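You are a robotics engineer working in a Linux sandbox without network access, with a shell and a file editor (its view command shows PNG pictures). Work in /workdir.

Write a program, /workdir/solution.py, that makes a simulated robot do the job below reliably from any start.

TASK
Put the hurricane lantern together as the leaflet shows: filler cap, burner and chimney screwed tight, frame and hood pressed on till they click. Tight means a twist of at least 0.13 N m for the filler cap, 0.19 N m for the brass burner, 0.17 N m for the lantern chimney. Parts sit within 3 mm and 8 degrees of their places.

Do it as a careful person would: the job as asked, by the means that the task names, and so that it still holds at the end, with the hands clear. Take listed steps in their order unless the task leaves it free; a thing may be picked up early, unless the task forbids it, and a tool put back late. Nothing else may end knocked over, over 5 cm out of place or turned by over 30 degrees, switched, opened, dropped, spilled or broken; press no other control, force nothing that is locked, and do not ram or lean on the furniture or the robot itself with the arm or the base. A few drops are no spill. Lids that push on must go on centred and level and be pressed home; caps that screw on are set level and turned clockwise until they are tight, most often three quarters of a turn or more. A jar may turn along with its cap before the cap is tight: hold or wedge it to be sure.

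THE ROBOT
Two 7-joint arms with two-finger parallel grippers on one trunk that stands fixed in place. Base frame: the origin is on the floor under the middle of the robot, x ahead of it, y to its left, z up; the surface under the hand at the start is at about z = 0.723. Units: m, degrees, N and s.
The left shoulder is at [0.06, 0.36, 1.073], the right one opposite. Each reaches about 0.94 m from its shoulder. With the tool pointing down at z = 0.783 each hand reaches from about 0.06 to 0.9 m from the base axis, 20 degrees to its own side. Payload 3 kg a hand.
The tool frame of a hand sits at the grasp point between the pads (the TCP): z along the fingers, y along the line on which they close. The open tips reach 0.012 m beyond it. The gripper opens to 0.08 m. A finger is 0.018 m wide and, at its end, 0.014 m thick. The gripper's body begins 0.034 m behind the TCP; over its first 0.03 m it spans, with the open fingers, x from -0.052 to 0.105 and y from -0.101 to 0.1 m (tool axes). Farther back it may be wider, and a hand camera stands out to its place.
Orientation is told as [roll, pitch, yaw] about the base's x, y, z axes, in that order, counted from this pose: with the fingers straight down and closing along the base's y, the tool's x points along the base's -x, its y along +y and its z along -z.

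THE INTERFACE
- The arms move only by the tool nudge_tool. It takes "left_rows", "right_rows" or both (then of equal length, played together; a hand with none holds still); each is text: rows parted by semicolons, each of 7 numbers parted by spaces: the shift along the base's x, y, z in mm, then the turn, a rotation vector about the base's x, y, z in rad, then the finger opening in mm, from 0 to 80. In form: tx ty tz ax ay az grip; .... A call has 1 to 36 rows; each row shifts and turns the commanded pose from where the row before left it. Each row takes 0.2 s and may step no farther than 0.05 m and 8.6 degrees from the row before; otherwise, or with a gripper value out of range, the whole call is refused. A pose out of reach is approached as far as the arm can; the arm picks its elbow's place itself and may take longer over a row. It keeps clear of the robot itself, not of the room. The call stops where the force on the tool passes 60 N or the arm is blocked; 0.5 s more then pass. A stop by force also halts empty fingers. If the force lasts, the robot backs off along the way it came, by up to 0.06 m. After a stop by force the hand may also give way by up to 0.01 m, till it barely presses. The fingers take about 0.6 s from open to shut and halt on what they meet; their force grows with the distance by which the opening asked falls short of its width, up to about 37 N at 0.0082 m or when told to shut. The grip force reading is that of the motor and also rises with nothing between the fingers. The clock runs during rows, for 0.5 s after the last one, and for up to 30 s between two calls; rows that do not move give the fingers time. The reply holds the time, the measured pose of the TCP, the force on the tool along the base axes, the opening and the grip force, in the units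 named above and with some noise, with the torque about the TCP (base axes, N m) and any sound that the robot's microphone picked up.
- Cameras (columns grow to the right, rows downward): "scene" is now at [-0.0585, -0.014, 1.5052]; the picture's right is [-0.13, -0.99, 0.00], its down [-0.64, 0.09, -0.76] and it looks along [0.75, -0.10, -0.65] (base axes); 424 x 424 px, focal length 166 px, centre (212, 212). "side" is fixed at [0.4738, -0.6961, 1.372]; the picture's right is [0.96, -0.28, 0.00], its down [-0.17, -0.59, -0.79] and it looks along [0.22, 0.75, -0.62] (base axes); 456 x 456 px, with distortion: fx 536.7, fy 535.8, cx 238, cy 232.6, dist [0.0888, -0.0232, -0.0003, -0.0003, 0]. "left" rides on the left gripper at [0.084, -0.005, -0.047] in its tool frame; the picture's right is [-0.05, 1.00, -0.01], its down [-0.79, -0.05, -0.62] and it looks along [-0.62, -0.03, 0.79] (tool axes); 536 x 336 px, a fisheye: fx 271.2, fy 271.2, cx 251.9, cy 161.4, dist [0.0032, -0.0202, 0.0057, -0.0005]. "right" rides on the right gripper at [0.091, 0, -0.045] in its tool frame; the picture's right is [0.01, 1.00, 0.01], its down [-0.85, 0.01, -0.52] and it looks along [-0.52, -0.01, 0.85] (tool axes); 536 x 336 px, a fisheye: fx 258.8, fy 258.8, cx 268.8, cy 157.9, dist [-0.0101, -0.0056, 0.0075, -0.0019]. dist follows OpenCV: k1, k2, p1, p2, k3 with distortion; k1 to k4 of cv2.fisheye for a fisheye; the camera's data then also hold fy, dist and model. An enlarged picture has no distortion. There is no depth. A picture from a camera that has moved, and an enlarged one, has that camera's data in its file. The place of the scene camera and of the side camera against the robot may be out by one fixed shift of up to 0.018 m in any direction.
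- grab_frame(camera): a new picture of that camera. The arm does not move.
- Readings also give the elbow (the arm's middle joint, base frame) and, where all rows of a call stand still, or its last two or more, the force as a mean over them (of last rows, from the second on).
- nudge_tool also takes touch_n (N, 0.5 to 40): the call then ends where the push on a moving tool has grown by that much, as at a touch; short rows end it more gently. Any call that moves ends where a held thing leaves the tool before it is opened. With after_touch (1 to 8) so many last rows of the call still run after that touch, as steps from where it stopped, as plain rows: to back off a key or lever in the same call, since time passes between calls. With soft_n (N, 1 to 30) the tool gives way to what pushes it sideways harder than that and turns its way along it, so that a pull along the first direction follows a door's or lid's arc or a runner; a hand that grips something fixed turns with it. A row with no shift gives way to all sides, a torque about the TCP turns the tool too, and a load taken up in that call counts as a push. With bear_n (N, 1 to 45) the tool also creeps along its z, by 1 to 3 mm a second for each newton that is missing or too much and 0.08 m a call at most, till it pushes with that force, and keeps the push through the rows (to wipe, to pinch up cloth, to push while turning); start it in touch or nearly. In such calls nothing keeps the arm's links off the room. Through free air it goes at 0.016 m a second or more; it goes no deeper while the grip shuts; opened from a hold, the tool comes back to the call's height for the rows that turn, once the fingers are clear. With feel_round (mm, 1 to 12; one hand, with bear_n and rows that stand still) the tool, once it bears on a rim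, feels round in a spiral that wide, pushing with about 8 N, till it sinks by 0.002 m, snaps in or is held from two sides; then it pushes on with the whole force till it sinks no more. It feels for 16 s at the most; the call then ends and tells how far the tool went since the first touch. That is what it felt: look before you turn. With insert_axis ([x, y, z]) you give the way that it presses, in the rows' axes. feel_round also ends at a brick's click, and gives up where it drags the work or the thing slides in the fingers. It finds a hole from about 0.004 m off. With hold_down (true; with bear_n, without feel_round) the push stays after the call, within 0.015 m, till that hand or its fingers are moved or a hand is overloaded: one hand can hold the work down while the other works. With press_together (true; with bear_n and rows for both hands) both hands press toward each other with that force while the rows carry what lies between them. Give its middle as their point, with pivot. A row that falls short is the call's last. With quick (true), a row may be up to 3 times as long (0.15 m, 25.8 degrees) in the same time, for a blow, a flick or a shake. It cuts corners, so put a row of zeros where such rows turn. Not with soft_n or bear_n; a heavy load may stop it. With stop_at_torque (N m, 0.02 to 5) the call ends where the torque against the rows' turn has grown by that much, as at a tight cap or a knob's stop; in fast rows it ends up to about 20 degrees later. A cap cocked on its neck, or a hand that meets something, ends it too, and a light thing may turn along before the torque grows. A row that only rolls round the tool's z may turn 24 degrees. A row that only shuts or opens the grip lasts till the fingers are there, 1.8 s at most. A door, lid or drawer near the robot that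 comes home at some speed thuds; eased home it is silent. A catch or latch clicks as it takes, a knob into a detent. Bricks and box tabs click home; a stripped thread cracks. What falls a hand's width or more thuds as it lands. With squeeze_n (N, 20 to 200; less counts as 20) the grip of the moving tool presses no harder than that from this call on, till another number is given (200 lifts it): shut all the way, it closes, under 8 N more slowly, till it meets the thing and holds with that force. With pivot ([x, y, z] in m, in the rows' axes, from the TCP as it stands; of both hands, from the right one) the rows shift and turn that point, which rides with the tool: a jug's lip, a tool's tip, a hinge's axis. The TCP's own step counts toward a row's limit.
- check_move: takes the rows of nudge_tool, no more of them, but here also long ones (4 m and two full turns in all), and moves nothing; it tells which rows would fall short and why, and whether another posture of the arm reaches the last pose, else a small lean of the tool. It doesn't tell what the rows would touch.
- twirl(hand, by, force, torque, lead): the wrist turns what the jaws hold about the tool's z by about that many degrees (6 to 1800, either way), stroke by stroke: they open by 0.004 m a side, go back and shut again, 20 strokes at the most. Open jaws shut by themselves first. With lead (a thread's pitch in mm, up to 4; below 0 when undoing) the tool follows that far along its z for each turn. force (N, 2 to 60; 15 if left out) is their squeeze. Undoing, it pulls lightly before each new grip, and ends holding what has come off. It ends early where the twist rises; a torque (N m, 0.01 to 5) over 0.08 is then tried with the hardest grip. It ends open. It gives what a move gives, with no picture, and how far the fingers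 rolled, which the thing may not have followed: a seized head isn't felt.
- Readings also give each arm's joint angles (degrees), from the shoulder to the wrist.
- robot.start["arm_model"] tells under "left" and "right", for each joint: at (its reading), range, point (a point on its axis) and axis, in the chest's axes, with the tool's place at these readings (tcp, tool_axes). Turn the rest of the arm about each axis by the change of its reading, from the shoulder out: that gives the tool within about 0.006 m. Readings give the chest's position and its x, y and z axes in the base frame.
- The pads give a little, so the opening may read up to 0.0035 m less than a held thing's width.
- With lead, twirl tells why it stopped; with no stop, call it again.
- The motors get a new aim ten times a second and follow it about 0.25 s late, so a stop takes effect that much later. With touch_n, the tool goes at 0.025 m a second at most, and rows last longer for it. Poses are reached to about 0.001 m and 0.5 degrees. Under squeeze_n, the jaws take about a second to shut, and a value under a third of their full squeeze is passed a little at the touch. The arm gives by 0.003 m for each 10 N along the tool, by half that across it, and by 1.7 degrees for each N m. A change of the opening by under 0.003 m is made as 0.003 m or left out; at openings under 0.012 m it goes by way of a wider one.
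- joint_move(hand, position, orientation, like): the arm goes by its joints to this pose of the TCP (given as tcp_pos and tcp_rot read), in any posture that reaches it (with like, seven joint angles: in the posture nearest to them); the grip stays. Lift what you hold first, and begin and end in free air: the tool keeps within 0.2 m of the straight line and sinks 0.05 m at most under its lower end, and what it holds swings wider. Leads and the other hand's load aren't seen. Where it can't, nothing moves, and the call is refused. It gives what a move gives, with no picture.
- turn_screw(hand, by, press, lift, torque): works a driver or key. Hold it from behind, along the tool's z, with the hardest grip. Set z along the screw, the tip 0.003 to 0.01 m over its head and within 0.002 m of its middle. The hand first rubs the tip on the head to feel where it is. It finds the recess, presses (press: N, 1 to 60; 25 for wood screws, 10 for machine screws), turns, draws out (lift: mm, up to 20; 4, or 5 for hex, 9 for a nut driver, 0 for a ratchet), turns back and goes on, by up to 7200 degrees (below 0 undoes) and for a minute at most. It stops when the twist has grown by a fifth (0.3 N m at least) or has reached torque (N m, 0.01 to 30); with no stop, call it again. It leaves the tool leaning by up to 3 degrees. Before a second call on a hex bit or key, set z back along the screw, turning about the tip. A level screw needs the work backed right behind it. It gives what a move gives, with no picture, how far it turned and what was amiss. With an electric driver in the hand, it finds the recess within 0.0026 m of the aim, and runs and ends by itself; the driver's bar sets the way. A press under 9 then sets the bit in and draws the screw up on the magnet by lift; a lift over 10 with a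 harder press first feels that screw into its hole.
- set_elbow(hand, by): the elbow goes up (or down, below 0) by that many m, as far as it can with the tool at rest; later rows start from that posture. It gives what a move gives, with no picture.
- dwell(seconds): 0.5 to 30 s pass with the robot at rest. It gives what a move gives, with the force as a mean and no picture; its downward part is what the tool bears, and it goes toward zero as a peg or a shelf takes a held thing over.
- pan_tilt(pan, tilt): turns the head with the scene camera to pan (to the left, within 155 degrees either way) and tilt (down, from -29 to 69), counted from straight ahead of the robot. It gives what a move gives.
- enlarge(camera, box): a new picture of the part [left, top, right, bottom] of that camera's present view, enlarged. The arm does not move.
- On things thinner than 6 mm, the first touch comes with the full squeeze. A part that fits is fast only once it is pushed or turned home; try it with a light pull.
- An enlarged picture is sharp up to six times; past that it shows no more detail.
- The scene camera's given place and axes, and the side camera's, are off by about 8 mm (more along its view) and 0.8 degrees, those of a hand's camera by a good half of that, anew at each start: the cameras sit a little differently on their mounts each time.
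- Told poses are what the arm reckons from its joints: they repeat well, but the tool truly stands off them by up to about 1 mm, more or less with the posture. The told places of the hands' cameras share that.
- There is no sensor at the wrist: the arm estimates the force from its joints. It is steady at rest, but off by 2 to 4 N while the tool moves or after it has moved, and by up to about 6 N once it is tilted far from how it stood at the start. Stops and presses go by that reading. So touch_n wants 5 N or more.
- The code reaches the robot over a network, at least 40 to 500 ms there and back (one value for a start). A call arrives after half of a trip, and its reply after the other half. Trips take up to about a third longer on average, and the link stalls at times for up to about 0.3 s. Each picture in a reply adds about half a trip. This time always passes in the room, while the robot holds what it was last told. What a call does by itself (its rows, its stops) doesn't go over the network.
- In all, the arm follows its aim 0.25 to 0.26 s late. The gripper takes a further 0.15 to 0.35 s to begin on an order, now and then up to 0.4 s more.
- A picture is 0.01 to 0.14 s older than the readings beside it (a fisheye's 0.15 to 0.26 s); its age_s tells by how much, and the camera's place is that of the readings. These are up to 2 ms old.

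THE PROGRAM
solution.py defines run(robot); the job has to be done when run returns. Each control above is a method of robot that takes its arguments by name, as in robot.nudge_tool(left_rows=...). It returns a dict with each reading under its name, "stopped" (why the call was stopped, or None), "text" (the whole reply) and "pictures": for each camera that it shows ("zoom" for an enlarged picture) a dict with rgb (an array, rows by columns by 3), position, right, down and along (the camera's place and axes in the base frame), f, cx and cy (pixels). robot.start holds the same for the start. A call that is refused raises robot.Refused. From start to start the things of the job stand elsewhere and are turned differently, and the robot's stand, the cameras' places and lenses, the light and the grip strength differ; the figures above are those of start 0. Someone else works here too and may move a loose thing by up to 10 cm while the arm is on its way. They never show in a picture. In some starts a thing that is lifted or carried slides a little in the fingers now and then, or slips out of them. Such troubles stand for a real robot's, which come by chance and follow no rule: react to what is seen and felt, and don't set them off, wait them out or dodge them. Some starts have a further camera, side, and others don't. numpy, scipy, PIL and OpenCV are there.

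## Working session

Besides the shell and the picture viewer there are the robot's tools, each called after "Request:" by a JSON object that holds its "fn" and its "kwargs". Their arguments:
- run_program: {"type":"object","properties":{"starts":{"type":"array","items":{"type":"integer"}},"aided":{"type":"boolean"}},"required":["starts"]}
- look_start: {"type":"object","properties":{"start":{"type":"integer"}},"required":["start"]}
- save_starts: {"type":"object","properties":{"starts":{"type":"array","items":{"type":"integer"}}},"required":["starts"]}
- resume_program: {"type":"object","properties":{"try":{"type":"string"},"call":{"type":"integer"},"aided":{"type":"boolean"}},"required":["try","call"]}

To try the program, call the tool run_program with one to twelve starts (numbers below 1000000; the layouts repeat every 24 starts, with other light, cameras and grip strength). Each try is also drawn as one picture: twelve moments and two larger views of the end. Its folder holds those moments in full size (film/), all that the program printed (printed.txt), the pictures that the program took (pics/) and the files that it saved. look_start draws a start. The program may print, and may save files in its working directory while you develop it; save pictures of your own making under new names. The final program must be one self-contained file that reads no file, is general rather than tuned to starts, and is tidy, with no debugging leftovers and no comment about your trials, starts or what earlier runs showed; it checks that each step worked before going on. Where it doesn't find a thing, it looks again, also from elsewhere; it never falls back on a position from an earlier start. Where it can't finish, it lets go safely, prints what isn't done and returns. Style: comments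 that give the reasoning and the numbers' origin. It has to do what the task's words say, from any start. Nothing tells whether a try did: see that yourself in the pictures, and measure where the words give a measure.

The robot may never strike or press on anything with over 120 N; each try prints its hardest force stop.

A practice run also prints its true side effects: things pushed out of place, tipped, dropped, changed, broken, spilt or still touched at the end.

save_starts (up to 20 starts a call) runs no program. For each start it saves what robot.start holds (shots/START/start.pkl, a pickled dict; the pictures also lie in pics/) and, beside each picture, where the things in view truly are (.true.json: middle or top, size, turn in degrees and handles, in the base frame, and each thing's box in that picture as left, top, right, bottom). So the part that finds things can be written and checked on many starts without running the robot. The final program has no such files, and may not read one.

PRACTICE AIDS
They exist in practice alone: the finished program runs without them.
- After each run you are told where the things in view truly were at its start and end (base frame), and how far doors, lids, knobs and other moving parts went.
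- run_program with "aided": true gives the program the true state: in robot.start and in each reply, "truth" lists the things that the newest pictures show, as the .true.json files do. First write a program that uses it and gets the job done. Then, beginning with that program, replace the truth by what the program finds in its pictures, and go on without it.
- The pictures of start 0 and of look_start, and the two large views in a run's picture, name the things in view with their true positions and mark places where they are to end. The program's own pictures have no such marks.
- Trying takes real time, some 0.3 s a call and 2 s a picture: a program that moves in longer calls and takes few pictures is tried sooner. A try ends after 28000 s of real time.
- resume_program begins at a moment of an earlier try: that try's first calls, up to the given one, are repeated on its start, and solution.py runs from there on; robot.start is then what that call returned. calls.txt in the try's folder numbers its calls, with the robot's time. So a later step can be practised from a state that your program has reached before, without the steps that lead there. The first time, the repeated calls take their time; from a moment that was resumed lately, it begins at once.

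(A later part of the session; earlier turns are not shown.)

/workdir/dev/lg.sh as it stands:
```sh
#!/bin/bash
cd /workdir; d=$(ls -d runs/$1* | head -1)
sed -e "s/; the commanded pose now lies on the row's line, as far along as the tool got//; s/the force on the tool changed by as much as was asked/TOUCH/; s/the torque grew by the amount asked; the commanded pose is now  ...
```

Request:
{"fn": "run_program", "kwargs": {"starts": [26,27,29,32,34,37,39,44], "aided": true}}

```text
start 26: the program ran to its end; ended at 2257 s after 1023 calls; force stops 1, the hardest at 64 N; side effects: none; picture: runs/035_start26/film.png
truly, at the start (base frame, m): lantern tank middle [0.779, -0.032, 0.755], turned -110.0 degrees; wick holder middle [0.908, 0.241, 0.758], turned 54.0 degrees; burner cone middle [0.644, -0.146, 0.756], turned 4.0 degrees; globe plate middle [0.834, 0.271, 0.747], turned -9.0 degrees; glass globe middle [0.838, -0.177, 0.768], turned 140.0 degrees; wire guard middle [0.827, -0.293, 0.755], turned -89.0 degrees; filler cap middle [0.766, 0.166, 0.738], turned -120.0 degrees; brass burner middle [0.652, 0.21, 0.746], turned -114.0 degrees; lantern frame middle [0.689, -0.231, 0.75], turned 27.0 degrees; lantern chimney middle [0.733, 0.303, 0.747], turned 0.0 degrees; lantern hood middle [0.605, 0.078, 0.742], turned 138.0 degrees; grey felt board middle [0.771, -0.006, 0.747], turned -93.0 degrees
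truly, at the end (base frame, m): lantern tank middle [0.711, -0.041, 0.755], turned -94.0 degrees; wick holder middle [0.878, 0.187, 0.736], turned -9.0 degrees; burner cone middle [0.711, -0.042, 0.79], turned 48.0 degrees; globe plate middle [0.712, -0.042, 0.795], turned 175.0 degrees; glass globe middle [0.741, 0.153, 0.768], turned -60.0 degrees; wire guard middle [0.712, -0.042, 0.818], turned 138.0 degrees; filler cap middle [0.668, -0.038, 0.777], turned -109.0 degrees; brass burner middle [0.711, -0.041, 0.786], turned 172.0 degrees; lantern frame middle [0.711, -0.041, 0.825], turned 86.0 degrees; lantern chimney middle [0.666, 0.04, 0.755], turned -71.0 degrees; lantern hood middle [0.605, 0.078, 0.742], turned 138.0 degrees; yellow baby t-shirt middle [0.779, -0.482, 0.76], its own corners (two of the hem, then the upper outer ends) [[0.745, -0.501, 0.734], [0.733, -0.436, 0.729], [0.741, -0.421, 0.728], [0.842, -0.535, 0.728]], the middle of its top edge [0.77, -0.446, 0.761], 21% lying open; pink washing basket middle [0.774, -0.477, 0.756], turned -93.0 degrees; teal pile middle [0.816, 0.461, 0.773], turned -93.0 degrees
cap: the held thing left the tool
burner: the held thing left the tool
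burner: stopped in row 5 (right hand): the held thing left the tool; the commanded pose is now the measured one
wick: the held thing left the tool
wick: no hand can get at it
wick: no hand can get at it
cone: the held thing left the tool
plate: the held thing left the tool
globe: the held thing left the tool
globe: stopped in row 1 (right hand): the force on the tool passed its limit at 64 N (the readings are from after the stop); the commanded pose is now the measured one
globe: it does not go in
guard: the held thing left the tool
frame: the held thing left the tool
chimney: the held thing left the tool
chimney: it is not in the fingers as it should be
chimney: no hand can get at it
Not put on: chimney, hood
calls 1023 2532s

start 27: the program ran to its end; ended at 2250 s after 1040 calls; force stops 0; side effects: none; picture: runs/035_start27/film.png
truly, at the start (base frame, m): lantern tank middle [0.778, 0.093, 0.758], turned -98.0 degrees; wick holder middle [0.678, 0.332, 0.761], turned -114.0 degrees; burner cone middle [0.642, 0.004, 0.759], turned 168.0 degrees; globe plate middle [0.794, 0.364, 0.751], turned 35.0 degrees; glass globe middle [0.752, -0.059, 0.771], turned 23.0 degrees; wire guard middle [0.92, -0.184, 0.756], turned 163.0 degrees; filler cap middle [0.558, 0.276, 0.736], turned -31.0 degrees; brass burner middle [0.56, 0.14, 0.744], turned 103.0 degrees; lantern frame middle [0.733, -0.186, 0.754], turned -75.0 degrees; lantern chimney middle [0.744, 0.19, 0.751], turned -111.0 degrees; lantern hood middle [0.646, 0.271, 0.749], turned -166.0 degrees; teal pile middle [0.74, 0.571, 0.779], turned -86.0 degrees; folded baby t-shirt middle [0.747, 0.569, 0.759], turned -85.0 degrees; grey felt board middle [0.755, 0.101, 0.751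], turned -88.0 degrees; folded baby t-shirt middle [0.743, 0.571, 0.739], turned -87.0 degrees
truly, at the end (base frame, m): lantern tank middle [0.737, 0.065, 0.758], turned -85.0 degrees; wick holder middle [0.737, 0.065, 0.794], turned -57.0 degrees; burner cone middle [0.736, 0.066, 0.791], turned 178.0 degrees; globe plate middle [0.737, 0.066, 0.795], turned 0.0 degrees; glass globe middle [0.737, 0.066, 0.83], turned 22.0 degrees; wire guard middle [0.737, 0.066, 0.817], turned -170.0 degrees; filler cap middle [0.697, 0.062, 0.777], turned -10.0 degrees; brass burner middle [0.737, 0.065, 0.789], turned 119.0 degrees; lantern frame middle [0.737, 0.065, 0.824], turned 95.0 degrees; lantern chimney middle [0.737, 0.065, 0.894], turned -91.0 degrees; lantern hood middle [0.737, 0.065, 0.916], turned 99.0 degrees; teal pile middle [0.74, 0.571, 0.779], turned -86.0 degrees; folded baby t-shirt middle [0.747, 0.569, 0.759], turned -85.0 degrees; folded baby t-shirt middle [0.743, 0.571, 0.739], turned -87.0 degrees; yellow baby t-shirt middle [0.815, -0.37, 0.765], its own corners (two of the hem, then the upper outer ends) [[0.782, -0.392, 0.739], [0.763, -0.33, 0.734], [0.769, -0.313, 0.733], [0.883, -0.415, 0.733]], the middle of its top edge [0.801, -0.335, 0.766], 21% lying open
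cap: it has been moved
cap: the held thing left the tool
burner: the held thing left the tool
wick: the held thing left the tool
cone: the held thing left the tool
plate: the held thing left the tool
globe: the held thing left the tool
globe: the fingers met something on the way down to it
guard: the held thing left the tool
frame: the held thing left the tool
chimney: the held thing left the tool
hood: the held thing left the tool
The lantern is together.
calls 1040 2703s

start 29: the program ran to its end; ended at 513 s after 258 calls; force stops 0; side effects: none; picture: runs/035_start29/film.png
truly, at the start (base frame, m): lantern tank middle [0.766, 0.124, 0.755], turned -115.0 degrees; wick holder middle [0.671, 0.381, 0.758], turned 117.0 degrees; burner cone middle [0.652, 0.075, 0.756], turned 10.0 degrees; globe plate middle [0.77, 0.381, 0.748], turned 18.0 degrees; glass globe middle [0.807, -0.072, 0.768], turned 116.0 degrees; wire guard middle [0.888, -0.169, 0.754], turned 179.0 degrees; filler cap middle [0.696, 0.253, 0.74], turned -109.0 degrees; brass burner middle [0.549, 0.182, 0.741], turned -53.0 degrees; lantern frame middle [0.659, -0.064, 0.751], turned 168.0 degrees; lantern chimney middle [0.81, 0.208, 0.748], turned -77.0 degrees; lantern hood middle [0.542, 0.026, 0.74], turned -73.0 degrees; yellow baby t-shirt middle [0.779, -0.355, 0.762], its own corners (two of the hem, then the upper outer ends) [[0.746, -0.376, 0.737], [0.729, -0.313, 0.731], [0.735, -0.296, 0.731], [0.846, -0.403, 0.731]], the middle of its top edge [0.766, -0.319, 0.764], 21% lying open; pink washing basket middle [0.773, -0.35, 0.755], turned -88.0 degrees; grey felt board middle [0.732, 0.119, 0.748], turned -88.0 degrees
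truly, at the end (base frame, m): lantern tank middle [0.662, 0.173, 0.755], turned -76.0 degrees; wick holder middle [0.671, 0.381, 0.758], turned 117.0 degrees; burner cone middle [0.652, 0.075, 0.756], turned 10.0 degrees; globe plate middle [0.77, 0.381, 0.748], turned 18.0 degrees; glass globe middle [0.807, -0.072, 0.768], turned 116.0 degrees; wire guard middle [0.888, -0.169, 0.754], turned 179.0 degrees; filler cap middle [0.623, 0.164, 0.774], turned 167.0 degrees; brass burner middle [0.759, -0.168, 0.749], turned 86.0 degrees; lantern frame middle [0.659, -0.064, 0.751], turned 168.0 degrees; lantern chimney middle [0.81, 0.208, 0.748], turned -77.0 degrees; lantern hood middle [0.542, 0.026, 0.74], turned -73.0 degrees; teal pile middle [0.739, 0.588, 0.776], turned -88.0 degrees; yellow baby t-shirt middle [0.779, -0.354, 0.76], its own corners (two of the hem, then the upper outer ends) [[0.746, -0.376, 0.737], [0.729, -0.313, 0.731], [0.736, -0.296, 0.731], [0.846, -0.402, 0.731]], the middle of its top edge [0.768, -0.316, 0.756], 21% lying open; folded baby t-shirt middle [0.746, 0.586, 0.756], turned -87.0 degrees; pink washing basket middle [0.773, -0.35, 0.755], turned -88.0 degrees; folded baby t-shirt middle [0.741, 0.588, 0.736], turned -89.0 degrees
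cap: the held thing left the tool
burner: the held thing left the tool
burner: the fingers met something on the way down to it
burner: the fingers met something on the way down to it
Not put on: burner, wick, cone, plate, globe, guard, frame, chimney, hood
calls 258 600s

start 32: the program ran to its end; ended at 1565 s after 839 calls; force stops 0; side effects: none; picture: runs/035_start32/film.png
truly, at the start (base frame, m): lantern tank middle [0.785, 0.066, 0.745], turned -98.0 degrees; wick holder middle [0.722, 0.437, 0.748], turned 42.0 degrees; burner cone middle [0.753, -0.04, 0.746], turned 141.0 degrees; globe plate middle [0.829, 0.359, 0.737], turned -120.0 degrees; glass globe middle [0.705, -0.198, 0.758], turned -87.0 degrees; wire guard middle [0.86, -0.188, 0.745], turned 152.0 degrees; filler cap middle [0.718, 0.279, 0.728], turned -151.0 degrees; brass burner middle [0.574, 0.077, 0.73], turned 46.0 degrees; lantern frame middle [0.615, -0.118, 0.737], turned 92.0 degrees; lantern chimney middle [0.847, 0.191, 0.737], turned 136.0 degrees; lantern hood middle [0.668, 0.222, 0.736], turned -68.0 degrees; yellow baby t-shirt middle [0.737, -0.388, 0.75], its own corners (two of the hem, then the upper outer ends) [[0.702, -0.405, 0.725], [0.693, -0.34, 0.72], [0.702, -0.325, 0.719], [0.797, -0.444, 0.719]], the middle of its top edge [0.729, -0.352, 0.752], 21% lying open; pink washing basket middle [0.732, -0.383, 0.746], turned -96.0 degrees; grey felt board middle [0.753, 0.088, 0.737], turned -96.0 degrees
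truly, at the end (base frame, m): lantern tank middle [0.7, 0.079, 0.745], turned -85.0 degrees; wick holder middle [0.7, 0.079, 0.781], turned -41.0 degrees; burner cone middle [0.7, 0.079, 0.78], turned -15.0 degrees; globe plate middle [0.699, 0.079, 0.784], turned -173.0 degrees; glass globe middle [0.7, 0.079, 0.821], turned -64.0 degrees; wire guard middle [0.699, 0.079, 0.808], turned 85.0 degrees; filler cap middle [0.657, 0.075, 0.766], turned -42.0 degrees; brass burner middle [0.7, 0.079, 0.776], turned 23.0 degrees; lantern frame middle [0.7, 0.079, 0.815], turned 95.0 degrees; lantern chimney middle [0.7, 0.079, 0.889], turned 123.0 degrees; lantern hood middle [0.7, 0.079, 0.913], turned -63.0 degrees; yellow baby t-shirt middle [0.737, -0.388, 0.75], its own corners (two of the hem, then the upper outer ends) [[0.702, -0.405, 0.725], [0.693, -0.34, 0.72], [0.702, -0.325, 0.719], [0.797, -0.444, 0.719]], the middle of its top edge [0.729, -0.352, 0.752], 21% lying open; pink washing basket middle [0.732, -0.383, 0.746], turned -96.0 degrees
cap: the held thing left the tool
burner: the held thing left the tool
wick: the held thing left the tool
cone: the held thing left the tool
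plate: the held thing left the tool
globe: the held thing left the tool
guard: the held thing left the tool
frame: the held thing left the tool
chimney: the held thing left the tool
hood: the held thing left the tool
The lantern is together.
calls 839 1854s

start 34: the program ran to its end; ended at 1552 s after 846 calls; force stops 0; side effects: none; picture: runs/035_start34/film.png
truly, at the start (base frame, m): lantern tank middle [0.8, -0.063, 0.757], turned 83.0 degrees; wick holder middle [0.911, 0.175, 0.753], turned -96.0 degrees; burner cone middle [0.746, 0.217, 0.758], turned 18.0 degrees; globe plate middle [0.813, 0.177, 0.749], turned -113.0 degrees; glass globe middle [0.816, -0.189, 0.769], turned -177.0 degrees; wire guard middle [0.793, -0.327, 0.757], turned 61.0 degrees; filler cap middle [0.694, -0.087, 0.741], turned -143.0 degrees; brass burner middle [0.58, -0.069, 0.742], turned 99.0 degrees; lantern frame middle [0.664, -0.349, 0.753], turned -58.0 degrees; lantern chimney middle [0.686, -0.159, 0.75], turned 21.0 degrees; lantern hood middle [0.59, 0.05, 0.741], turned -163.0 degrees; teal pile middle [0.797, 0.387, 0.778], turned -92.0 degrees; folded baby t-shirt middle [0.804, 0.385, 0.757], turned -92.0 degrees; folded baby t-shirt middle [0.8, 0.387, 0.737], turned -93.0 degrees; grey felt board middle [0.757, -0.08, 0.749], turned -92.0 degrees
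truly, at the end (base frame, m): lantern tank middle [0.703, 0.026, 0.757], turned -88.0 degrees; wick holder middle [0.909, 0.172, 0.753], turned -96.0 degrees; burner cone middle [0.703, 0.027, 0.789], turned 73.0 degrees; globe plate middle [0.703, 0.028, 0.794], turned -129.0 degrees; glass globe middle [0.74, -0.09, 0.773], turned 28.0 degrees; wire guard middle [0.739, -0.089, 0.764], turned 133.0 degrees; filler cap middle [0.663, 0.025, 0.777], turned -155.0 degrees; brass burner middle [0.703, 0.026, 0.786], turned 101.0 degrees; lantern frame middle [0.757, -0.099, 0.763], turned -15.0 degrees; lantern chimney middle [0.686, -0.161, 0.75], turned 20.0 degrees; lantern hood middle [0.59, 0.05, 0.741], turned -163.0 degrees; teal pile middle [0.797, 0.387, 0.778], turned -92.0 degrees; yellow baby t-shirt middle [0.769, -0.557, 0.764], its own corners (two of the hem, then the upper outer ends) [[0.734, -0.575, 0.738], [0.721, -0.511, 0.733], [0.729, -0.495, 0.732], [0.832, -0.609, 0.732]], the middle of its top edge [0.759, -0.52, 0.765], 21% lying open; pink washing basket middle [0.763, -0.551, 0.756], turned -92.0 degrees; folded baby t-shirt middle [0.804, 0.385, 0.757], turned -92.0 degrees; folded baby t-shirt middle [0.8, 0.387, 0.737], turned -93.0 degrees
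cap: it has been moved
cap: the held thing left the tool
burner: the held thing left the tool
wick: the held thing left the tool
cone: the held thing left the tool
plate: the held thing left the tool
globe: the held thing left the tool
globe: stopped in row 4 (right hand): the held thing left the tool; the commanded pose is now the measured one
guard: the held thing left the tool
frame: the held thing left the tool
frame: it has been moved
frame: it is not where it was seen
Not put on: globe, guard, frame, chimney, hood
calls 846 1921s

start 37: the program ran to its end; ended at 2639 s after 1185 calls; force stops 0; side effects: none; picture: runs/035_start37/film.png
truly, at the start (base frame, m): lantern tank middle [0.836, 0.153, 0.749], turned 177.0 degrees; wick holder middle [0.766, 0.452, 0.739], turned 163.0 degrees; burner cone middle [0.595, 0.369, 0.75], turned 157.0 degrees; globe plate middle [0.784, 0.36, 0.742], turned -96.0 degrees; glass globe middle [0.888, -0.061, 0.763], turned -84.0 degrees; wire guard middle [0.84, -0.207, 0.75], turned -45.0 degrees; filler cap middle [0.62, 0.214, 0.733], turned -63.0 degrees; brass burner middle [0.682, 0.246, 0.741], turned -48.0 degrees; lantern frame middle [0.722, -0.159, 0.747], turned 90.0 degrees; lantern chimney middle [0.662, -0.018, 0.742], turned 5.0 degrees; lantern hood middle [0.664, 0.108, 0.74], turned -140.0 degrees; grey felt board middle [0.764, 0.079, 0.742], turned -84.0 degrees; teal pile middle [0.737, 0.548, 0.768], turned -84.0 degrees; yellow baby t-shirt middle [0.844, -0.39, 0.755], its own corners (two of the hem, then the upper outer ends) [[0.813, -0.413, 0.729], [0.791, -0.351, 0.724], [0.797, -0.335, 0.723], [0.915, -0.433, 0.724]], the middle of its top edge [0.829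, -0.355, 0.756], 21% lying open; pink washing basket middle [0.838, -0.385, 0.749], turned -84.0 degrees; folded baby t-shirt middle [0.744, 0.547, 0.748], turned -83.0 degrees
truly, at the end (base frame, m): lantern tank middle [0.76, 0.168, 0.749], turned -78.0 degrees; wick holder middle [0.742, 0.197, 0.796], turned 146.0 degrees; burner cone middle [0.76, 0.168, 0.784], turned 135.0 degrees; globe plate middle [0.759, 0.168, 0.789], turned -112.0 degrees; glass globe middle [0.759, 0.168, 0.825], turned -68.0 degrees; wire guard middle [0.759, 0.168, 0.821], turned -97.0 degrees; filler cap middle [0.718, 0.158, 0.77], turned 175.0 degrees; brass burner middle [0.76, 0.168, 0.781], turned -48.0 degrees; lantern frame middle [0.76, 0.168, 0.819], turned 103.0 degrees; lantern chimney middle [0.76, 0.168, 0.893], turned 54.0 degrees; lantern hood middle [0.76, 0.168, 0.917], turned -156.0 degrees; teal pile middle [0.737, 0.55, 0.768], turned -83.0 degrees; folded baby t-shirt middle [0.744, 0.547, 0.748], turned -83.0 degrees; folded baby t-shirt middle [0.739, 0.548, 0.728], turned -85.0 degrees
cap: the held thing left the tool
burner: the held thing left the tool
wick: the held thing left the tool
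wick: no hand can get at it
wick: no hand can get at it
cone: the held thing left the tool
plate: the held thing left the tool
globe: the held thing left the tool
globe: it does not go in
guard: the held thing left the tool
guard: it is askew
guard: it is askew
frame: the held thing left the tool
chimney: the held thing left the tool
hood: the held thing left the tool
The lantern is together.
calls 1185 3596s

start 39: the program ran to its end; ended at 1986 s after 926 calls; force stops 0; side effects: none; picture: runs/035_start39/film.png
truly, at the start (base frame, m): lantern tank middle [0.765, 0.197, 0.743], turned -6.0 degrees; wick holder middle [0.779, 0.343, 0.746], turned -51.0 degrees; burner cone middle [0.688, 0.016, 0.744], turned -63.0 degrees; globe plate middle [0.813, 0.408, 0.735], turned -59.0 degrees; glass globe middle [0.873, 0.022, 0.756], turned -40.0 degrees; wire guard middle [0.828, -0.113, 0.743], turned 109.0 degrees; filler cap middle [0.646, 0.345, 0.726], turned 106.0 degrees; brass burner middle [0.584, 0.113, 0.728], turned 122.0 degrees; lantern frame middle [0.676, -0.103, 0.736], turned 88.0 degrees; lantern chimney middle [0.891, 0.274, 0.735], turned -22.0 degrees; lantern hood middle [0.739, 0.305, 0.734], turned 39.0 degrees; yellow baby t-shirt middle [0.812, -0.334, 0.749], its own corners (two of the hem, then the upper outer ends) [[0.778, -0.355, 0.723], [0.762, -0.291, 0.718], [0.769, -0.275, 0.718], [0.878, -0.383, 0.718]], the middle of its top edge [0.799, -0.298, 0.75], 21% lying open; pink washing basket middle [0.806, -0.329, 0.742], turned -89.0 degrees
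truly, at the end (base frame, m): lantern tank middle [0.703, 0.146, 0.743], turned -80.0 degrees; wick holder middle [0.703, 0.146, 0.779], turned -142.0 degrees; burner cone middle [0.702, 0.145, 0.776], turned -45.0 degrees; globe plate middle [0.702, 0.145, 0.781], turned -39.0 degrees; glass globe middle [0.702, 0.146, 0.815], turned -46.0 degrees; wire guard middle [0.701, 0.145, 0.803], turned 148.0 degrees; filler cap middle [0.663, 0.139, 0.763], turned 93.0 degrees; brass burner middle [0.703, 0.146, 0.773], turned 135.0 degrees; lantern frame middle [0.703, 0.146, 0.81], turned 100.0 degrees; lantern chimney middle [0.703, 0.146, 0.882], turned 14.0 degrees; lantern hood middle [0.703, 0.146, 0.905], turned -14.0 degrees
cap: the held thing left the tool
burner: the held thing left the tool
wick: the held thing left the tool
cone: the held thing left the tool
plate: the held thing left the tool
globe: the held thing left the tool
guard: the held thing left the tool
frame: the held thing left the tool
frame: it does not click
chimney: the held thing left the tool
hood: the held thing left the tool
The lantern is together.
calls 926 2421s

start 44: the program ran to its end; ended at 1588 s after 765 calls; force stops 0; side effects: none; picture: runs/035_start44/film.png
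truly, at the start (base frame, m): lantern tank middle [0.784, 0.091, 0.75], turned -172.0 degrees; wick holder middle [0.843, 0.235, 0.753], turned -144.0 degrees; burner cone middle [0.7, 0.179, 0.751], turned -173.0 degrees; globe plate middle [0.766, 0.33, 0.743], turned 48.0 degrees; glass globe middle [0.73, -0.104, 0.763], turned -10.0 degrees; wire guard middle [0.861, -0.177, 0.751], turned 148.0 degrees; filler cap middle [0.681, 0.287, 0.734], turned -130.0 degrees; brass burner middle [0.592, 0.222, 0.742], turned 95.0 degrees; lantern frame middle [0.672, -0.209, 0.745], turned -180.0 degrees; lantern chimney middle [0.648, 0.0, 0.743], turned -35.0 degrees; lantern hood middle [0.55, 0.032, 0.735], turned 105.0 degrees; teal pile middle [0.721, 0.528, 0.77], turned -84.0 degrees; yellow baby t-shirt middle [0.821, -0.41, 0.756], its own corners (two of the hem, then the upper outer ends) [[0.79, -0.433, 0.731], [0.768, -0.371, 0.726], [0.774, -0.355, 0.725], [0.891, -0.453, 0.725]], the middle of its top edge [0.806, -0.375, 0.758], 21% lying open; folded baby t-shirt middle [0.728, 0.527, 0.75], turned -84.0 degrees; pink washing basket middle [0.815, -0.405, 0.749], turned -84.0 degrees; grey felt board middle [0.744, 0.06, 0.743], turned -84.0 degrees
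truly, at the end (base frame, m): lantern tank middle [0.737, 0.066, 0.75], turned -85.0 degrees; wick holder middle [0.737, 0.065, 0.786], turned 34.0 degrees; burner cone middle [0.737, 0.066, 0.783], turned -155.0 degrees; globe plate middle [0.738, 0.067, 0.788], turned 19.0 degrees; glass globe middle [0.738, 0.067, 0.823], turned -8.0 degrees; wire guard middle [0.738, 0.067, 0.811], turned -92.0 degrees; filler cap middle [0.696, 0.062, 0.77], turned -60.0 degrees; brass burner middle [0.737, 0.066, 0.78], turned 158.0 degrees; lantern frame middle [0.837, 0.057, 0.749], turned 149.0 degrees; lantern chimney middle [0.648, 0.0, 0.743], turned -35.0 degrees; lantern hood middle [0.55, 0.032, 0.735], turned 105.0 degrees; teal pile middle [0.721, 0.528, 0.77], turned -84.0 degrees; folded baby t-shirt middle [0.728, 0.527, 0.75], turned -84.0 degrees; folded baby t-shirt middle [0.723, 0.529, 0.73], turned -85.0 degrees; yellow baby t-shirt middle [0.821, -0.41, 0.756], its own corners (two of the hem, then the upper outer ends) [[0.79, -0.433, 0.731], [0.768, -0.371, 0.726], [0.774, -0.355, 0.725], [0.891, -0.453, 0.725]], the middle of its top edge [0.806, -0.375, 0.758], 21% lying open
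cap: the held thing left the tool
burner: the held thing left the tool
burner: stopped in row 7 (right hand): the held thing left the tool; the commanded pose is now the measured one
wick: the held thing left the tool
cone: the held thing left the tool
plate: the held thing left the tool
globe: the held thing left the tool
guard: the held thing left the tool
guard: it is not in the fingers as it should be
frame: the held thing left the tool
frame: no hand can get at it
frame: no hand can get at it
Not put on: frame, chimney, hood
calls 765 1975s
```

```bash
cd /workdir && ls && wc -l src/*.py dev/*.py && cat dev/drops.sh && dev/drops.sh 035 | cut -c1-200 | head -150
```

```text
__pycache__
build.sh
dev
pics
runs
shots
solution.py
src
start0
view
   102 src/a_geometry.py
   178 src/b_shapes.py
   188 src/c_parts.py
   309 src/d_vision.py
   242 src/e_arms.py
   331 src/f_bench.py
   376 src/g_handling.py
   203 src/h_job.py
    68 dev/base0.py
    22 dev/c1.py
    24 dev/c2.py
    18 dev/c3.py
    16 dev/c4.py
   114 dev/dbg.py
    15 dev/e1.py
    31 dev/e2.py
     8 dev/ed.py
    15 dev/f1.py
    24 dev/f2.py
    50 dev/f3.py
    13 dev/f4.py
     9 dev/g1.py
    16 dev/g2.py
     9 dev/g3.py
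    15 dev/g4.py
    18 dev/g5.py
     9 dev/g6.py
     7 dev/g7.py
    10 dev/hold.py
    15 dev/jn.py
    12 dev/jn2.py
    26 dev/lib.py
    44 dev/m1.py
    21 dev/m2.py
    19 dev/m3.py
    13 dev/m4.py
    35 dev/m5.py
    11 dev/mont.py
    24 dev/n1.py
     1 dev/opt.py
    15 dev/ov.py
    64 dev/p0.py
    22 dev/p1.py
    15 dev/p2.py
    15 dev/p3.py
    24 dev/p4.py
    17 dev/p5.py
    23 dev/p6.py
    18 dev/p7.py
    19 dev/p8.py
     5 dev/q1.py
     9 dev/q2.py
     4 dev/q3.py
     6 dev/q4.py
    13 dev/q5.py
     9 dev/q6.py
    10 dev/q7.py
     4 dev/s1.py
    12 dev/s2.py
    23 dev/s3.py
    14 dev/s4.py
    19 dev/sc.py
    55 dev/shapefit.py
    22 dev/sl.py
    35 dev/t1.py
     5 dev/t10.py
     6 dev/t11.py
    16 dev/t12.py
    11 dev/t2.py
    17 dev/t3.py
    21 dev/t4.py
    42 dev/t5.py
    17 dev/t6.py
    27 dev/t7.py
    24 dev/t8.py
    12 dev/t9.py
    13 dev/tot.py
    10 dev/truth.py
    30 dev/x1.py
    40 dev/x2.py
  3424 total
#!/bin/bash
# one line per dropped part that did not simply land upright
for d in /workdir/runs/$1*; do b=$(basename $d); echo "== $b"; /workdir/dev/lg.sh $b | python3 -c "
import sys,re
o='';on=False;easy=[]
def out():
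    if on and ('!' in o or 'A[' in o or 'askew' in o or 'SHOVE' in o): print(o[:${2:-400}])
    elif on: easy.append(o.split()[0])
for l in sys.stdin:
    l=l.strip()
    if l.startswith('CHECK'): out(); o=l[11:].replace('call ','#')+':'; on=False
    elif l.startswith('DROP'): on=True
    elif 'left the tool' in l and 'lies' not in o: pass
    elif l.startswith('<< plan') and on: w=l.split(); o+=' '+w[2][0]+w[4]+(w[7] if len(w)>7 else '')+'c%.0f'%min(999,float(w[6]))+('A[%s>%s]'%(re.findall(r'tilt (\d+)',l)[1],re.findall(r'tilt (\d+)',l)[0]) if 'ASIDE' in l else '')
    elif l.startswith('!! LIES') and on: m=re.search(r'(\[.*?\]) y\S+ (t\d+).*rel (.*)',l); o+=' lies%s%s rel%s'%(m[1].replace(' ',''),m[2],m[3].replace('.',''))
    elif l.startswith('<< find_parts') and on and not re.match(r'\w+ [0-6] ',l[14:]): o+=' found('+l[14:].split(' | ')[0]+')'
    elif l.startswith('>> clear_away') or l.startswith('>> shove'): o+=' '+l[3:].split(' (')[0].upper()
    elif l.startswith('<< inspect') and ('askew' in l or 'missing' in l and l.split()[2]!=o.split()[0]): o+=' '+l.split()[2]+'-'+l.split()[4]
    elif l.startswith('!! TROUBLE') : o+=' !'+l[11:].split(' T:')[0][:40]; on=True
    elif l.startswith('!! FAILED'): o+=' !FAILED'
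    elif l.startswith('Traceback'): o+=' !CRASH'; on=True
out(); print('easy:',*easy)"; done
== 035_start26
burner #138: lies[686,66,746]t0 rel[-24 110 -9] r0w15c0 !insert row 5: the held thing left the to lies[687,46,746]t0 rel[-23 90 -9] r0w15c0
wick #256: lies[882,207,736]t85 rel[172 251 -19] SHOVE WICK LEFT x0fromc999 !pick no hand can get at it lies[878,187,736]t85 rel[168 231 -19] SHOVE WICK LEFT x0fromc999 !pick no hand can get at it !FA
globe #517: plate-missing lies[811,-75,735]t0 rel[101 -32 -20] plate-missing r0w19c1 !pick row 1: the force on the tool passed lies[811,-75,735]t0 rel[101 -32 -20] plate-missing r0w19c1
globe #645: !insert it does not go in !FAILED
chimney #917: lies[674,56,748]t155 rel[-37 97 -7] r130w49c26A[156>95] !pick it is not in the fingers as it shou lies[666,40,755]t90 rel[-45 81 0] x0fromc999 !pick no hand can get at it !FAILED
easy: cap cone plate guard frame
== 035_start27
cap #1: !pick it has been moved lies[580,179,736]t0 rel[-152 114 -22] r0w21c0 !insert the held thing left the tool lies[613,140,740]t32 rel[-119 75 -18] r0w21c1
wick #240: lies[745,164,741]t85 rel[14 98 -17] l90w51c5A[86>85] l55w13c12
globe #515: found(globe 9 t11/180) lies[761,-103,771]t180 rel[26 -166 13] r-160w68c42A[179>105] l-100w68c16A[103>30] !pick the fingers met something on the wa lies[778,-62,766]t102 rel[43 -125 8] l-10
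hood #945: lies[612,140,744]t141 rel[-125 75 -14] l-110w54c11A[141>45] l0w19c0
easy: burner cone plate guard frame chimney
== 035_start29
burner #132: lies[586,219,741]t178 rel[-76 46 -14] r120w32c28A[178>90] r-80w32c19A[89>30] !pick the fingers met something on the wa lies[759,-168,749]t90 rel[97 -341 -6] r72w14c17A[89>27] !pick the fi
easy: cap
== 035_start32
cap #1: lies[660,172,728]t180 rel[-39 94 -17] l-150w23c27A[176>95] l-80w23c9A[88>25] l0w23c0
cone #303: lies[739,-17,744]t111 rel[40 -96 -1] r70w50c14A[111>30] r0w50c0
easy: burner wick plate globe guard frame chimney hood
== 035_start34
cap #1: !pick it has been moved lies[777,-133,741]t0 rel[75 -158 -16] r10w21c1 !insert the held thing left the tool lies[706,-45,741]t0 rel[4 -70 -16] r10w21c12
globe #433: found(globe 9 t12/180) lies[799,-116,769]t180 rel[96 -142 12] r-170w68c33A[179>105] r72w48c9A[102>12] !pick row 4: the held thing left the tool lies[796,-170,766]t103 rel[93 -196 9] r-70w6
frame #718: guard-missing globe-missing found(globe 55 t135/168) lies[740,-90,773]t168 rel[37 -116 16] globe-missing r-110w68c20A[128>35] !pick it has been moved found(globe 278 t178/168) lies[740,-90
easy: burner wick cone plate guard
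== 035_start37
cap #1: lies[689,183,733]t180 rel[-75 13 -16] l-150w23c35A[177>95] l-72w23c10A[88>12] l0w23c0
wick #236: found(wick 645 t94/91) lies[765,380,750]t91 rel[2 210 1] x0fromc999 !pick no hand can get at it found(wick 648 t94/91) lies[765,380,750]t91 rel[2 210 1] x0fromc999 !pick no hand can get at 
globe #480: lies[846,25,763]t0 rel[82 -145 14] l30w51c1 !insert it does not go in lies[846,24,763]t0 rel[84 -150 14] l30w51c1
guard #753: lies[796,35,750]t0 rel[34 -141 1] l0w3c0 guard-askew guard-askew guard-askew guard-askew guard-askew found(guard none) lies[758,165,821]t15 rel[-2 -4 72] guard-askew guard-askew guard-aske
easy: burner cone plate frame chimney hood
== 035_start39
wick #202: lies[742,239,725]t85 rel[40 92 -18] l90w52c11A[86>85] l55w13c14
frame #587: lies[664,-76,735]t71 rel[-39 -222 -8] r60w36c1 !press_home it does not click lies[705,148,814]t4 rel[2 2 71] frame-askew l0w36c0
chimney #747: lies[843,193,743]t90 rel[140 47 0] l-100w47c22A[90>30] r10w47c0
easy: cap burner cone plate globe guard hood
== 035_start44
burner #132: lies[640,172,742]t0 rel[-96 105 -8] r10w15c0 !insert row 7: the held thing left the to lies[680,128,742]t0 rel[-56 61 -8] l0w15c4
wick #251: lies[801,111,733]t85 rel[65 44 -17] l90w52c49A[86>85] l55w13c13
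guard #534: lies[900,-74,750]t10 rel[163 -140 0] r50w3c3 !insert it is not in the fingers as it sh found(guard 43 t7/0) lies[738,67,811]t0 rel[1 1 61]
frame #652: lies[837,57,749]t79 rel[100 -9 -1] x0fromc999 !pick no hand can get at it lies[837,57,749]t79 rel[100 -9 -1] x0fromc999 !pick no hand can get at it !FAILED
easy: cap cone plate globe
```

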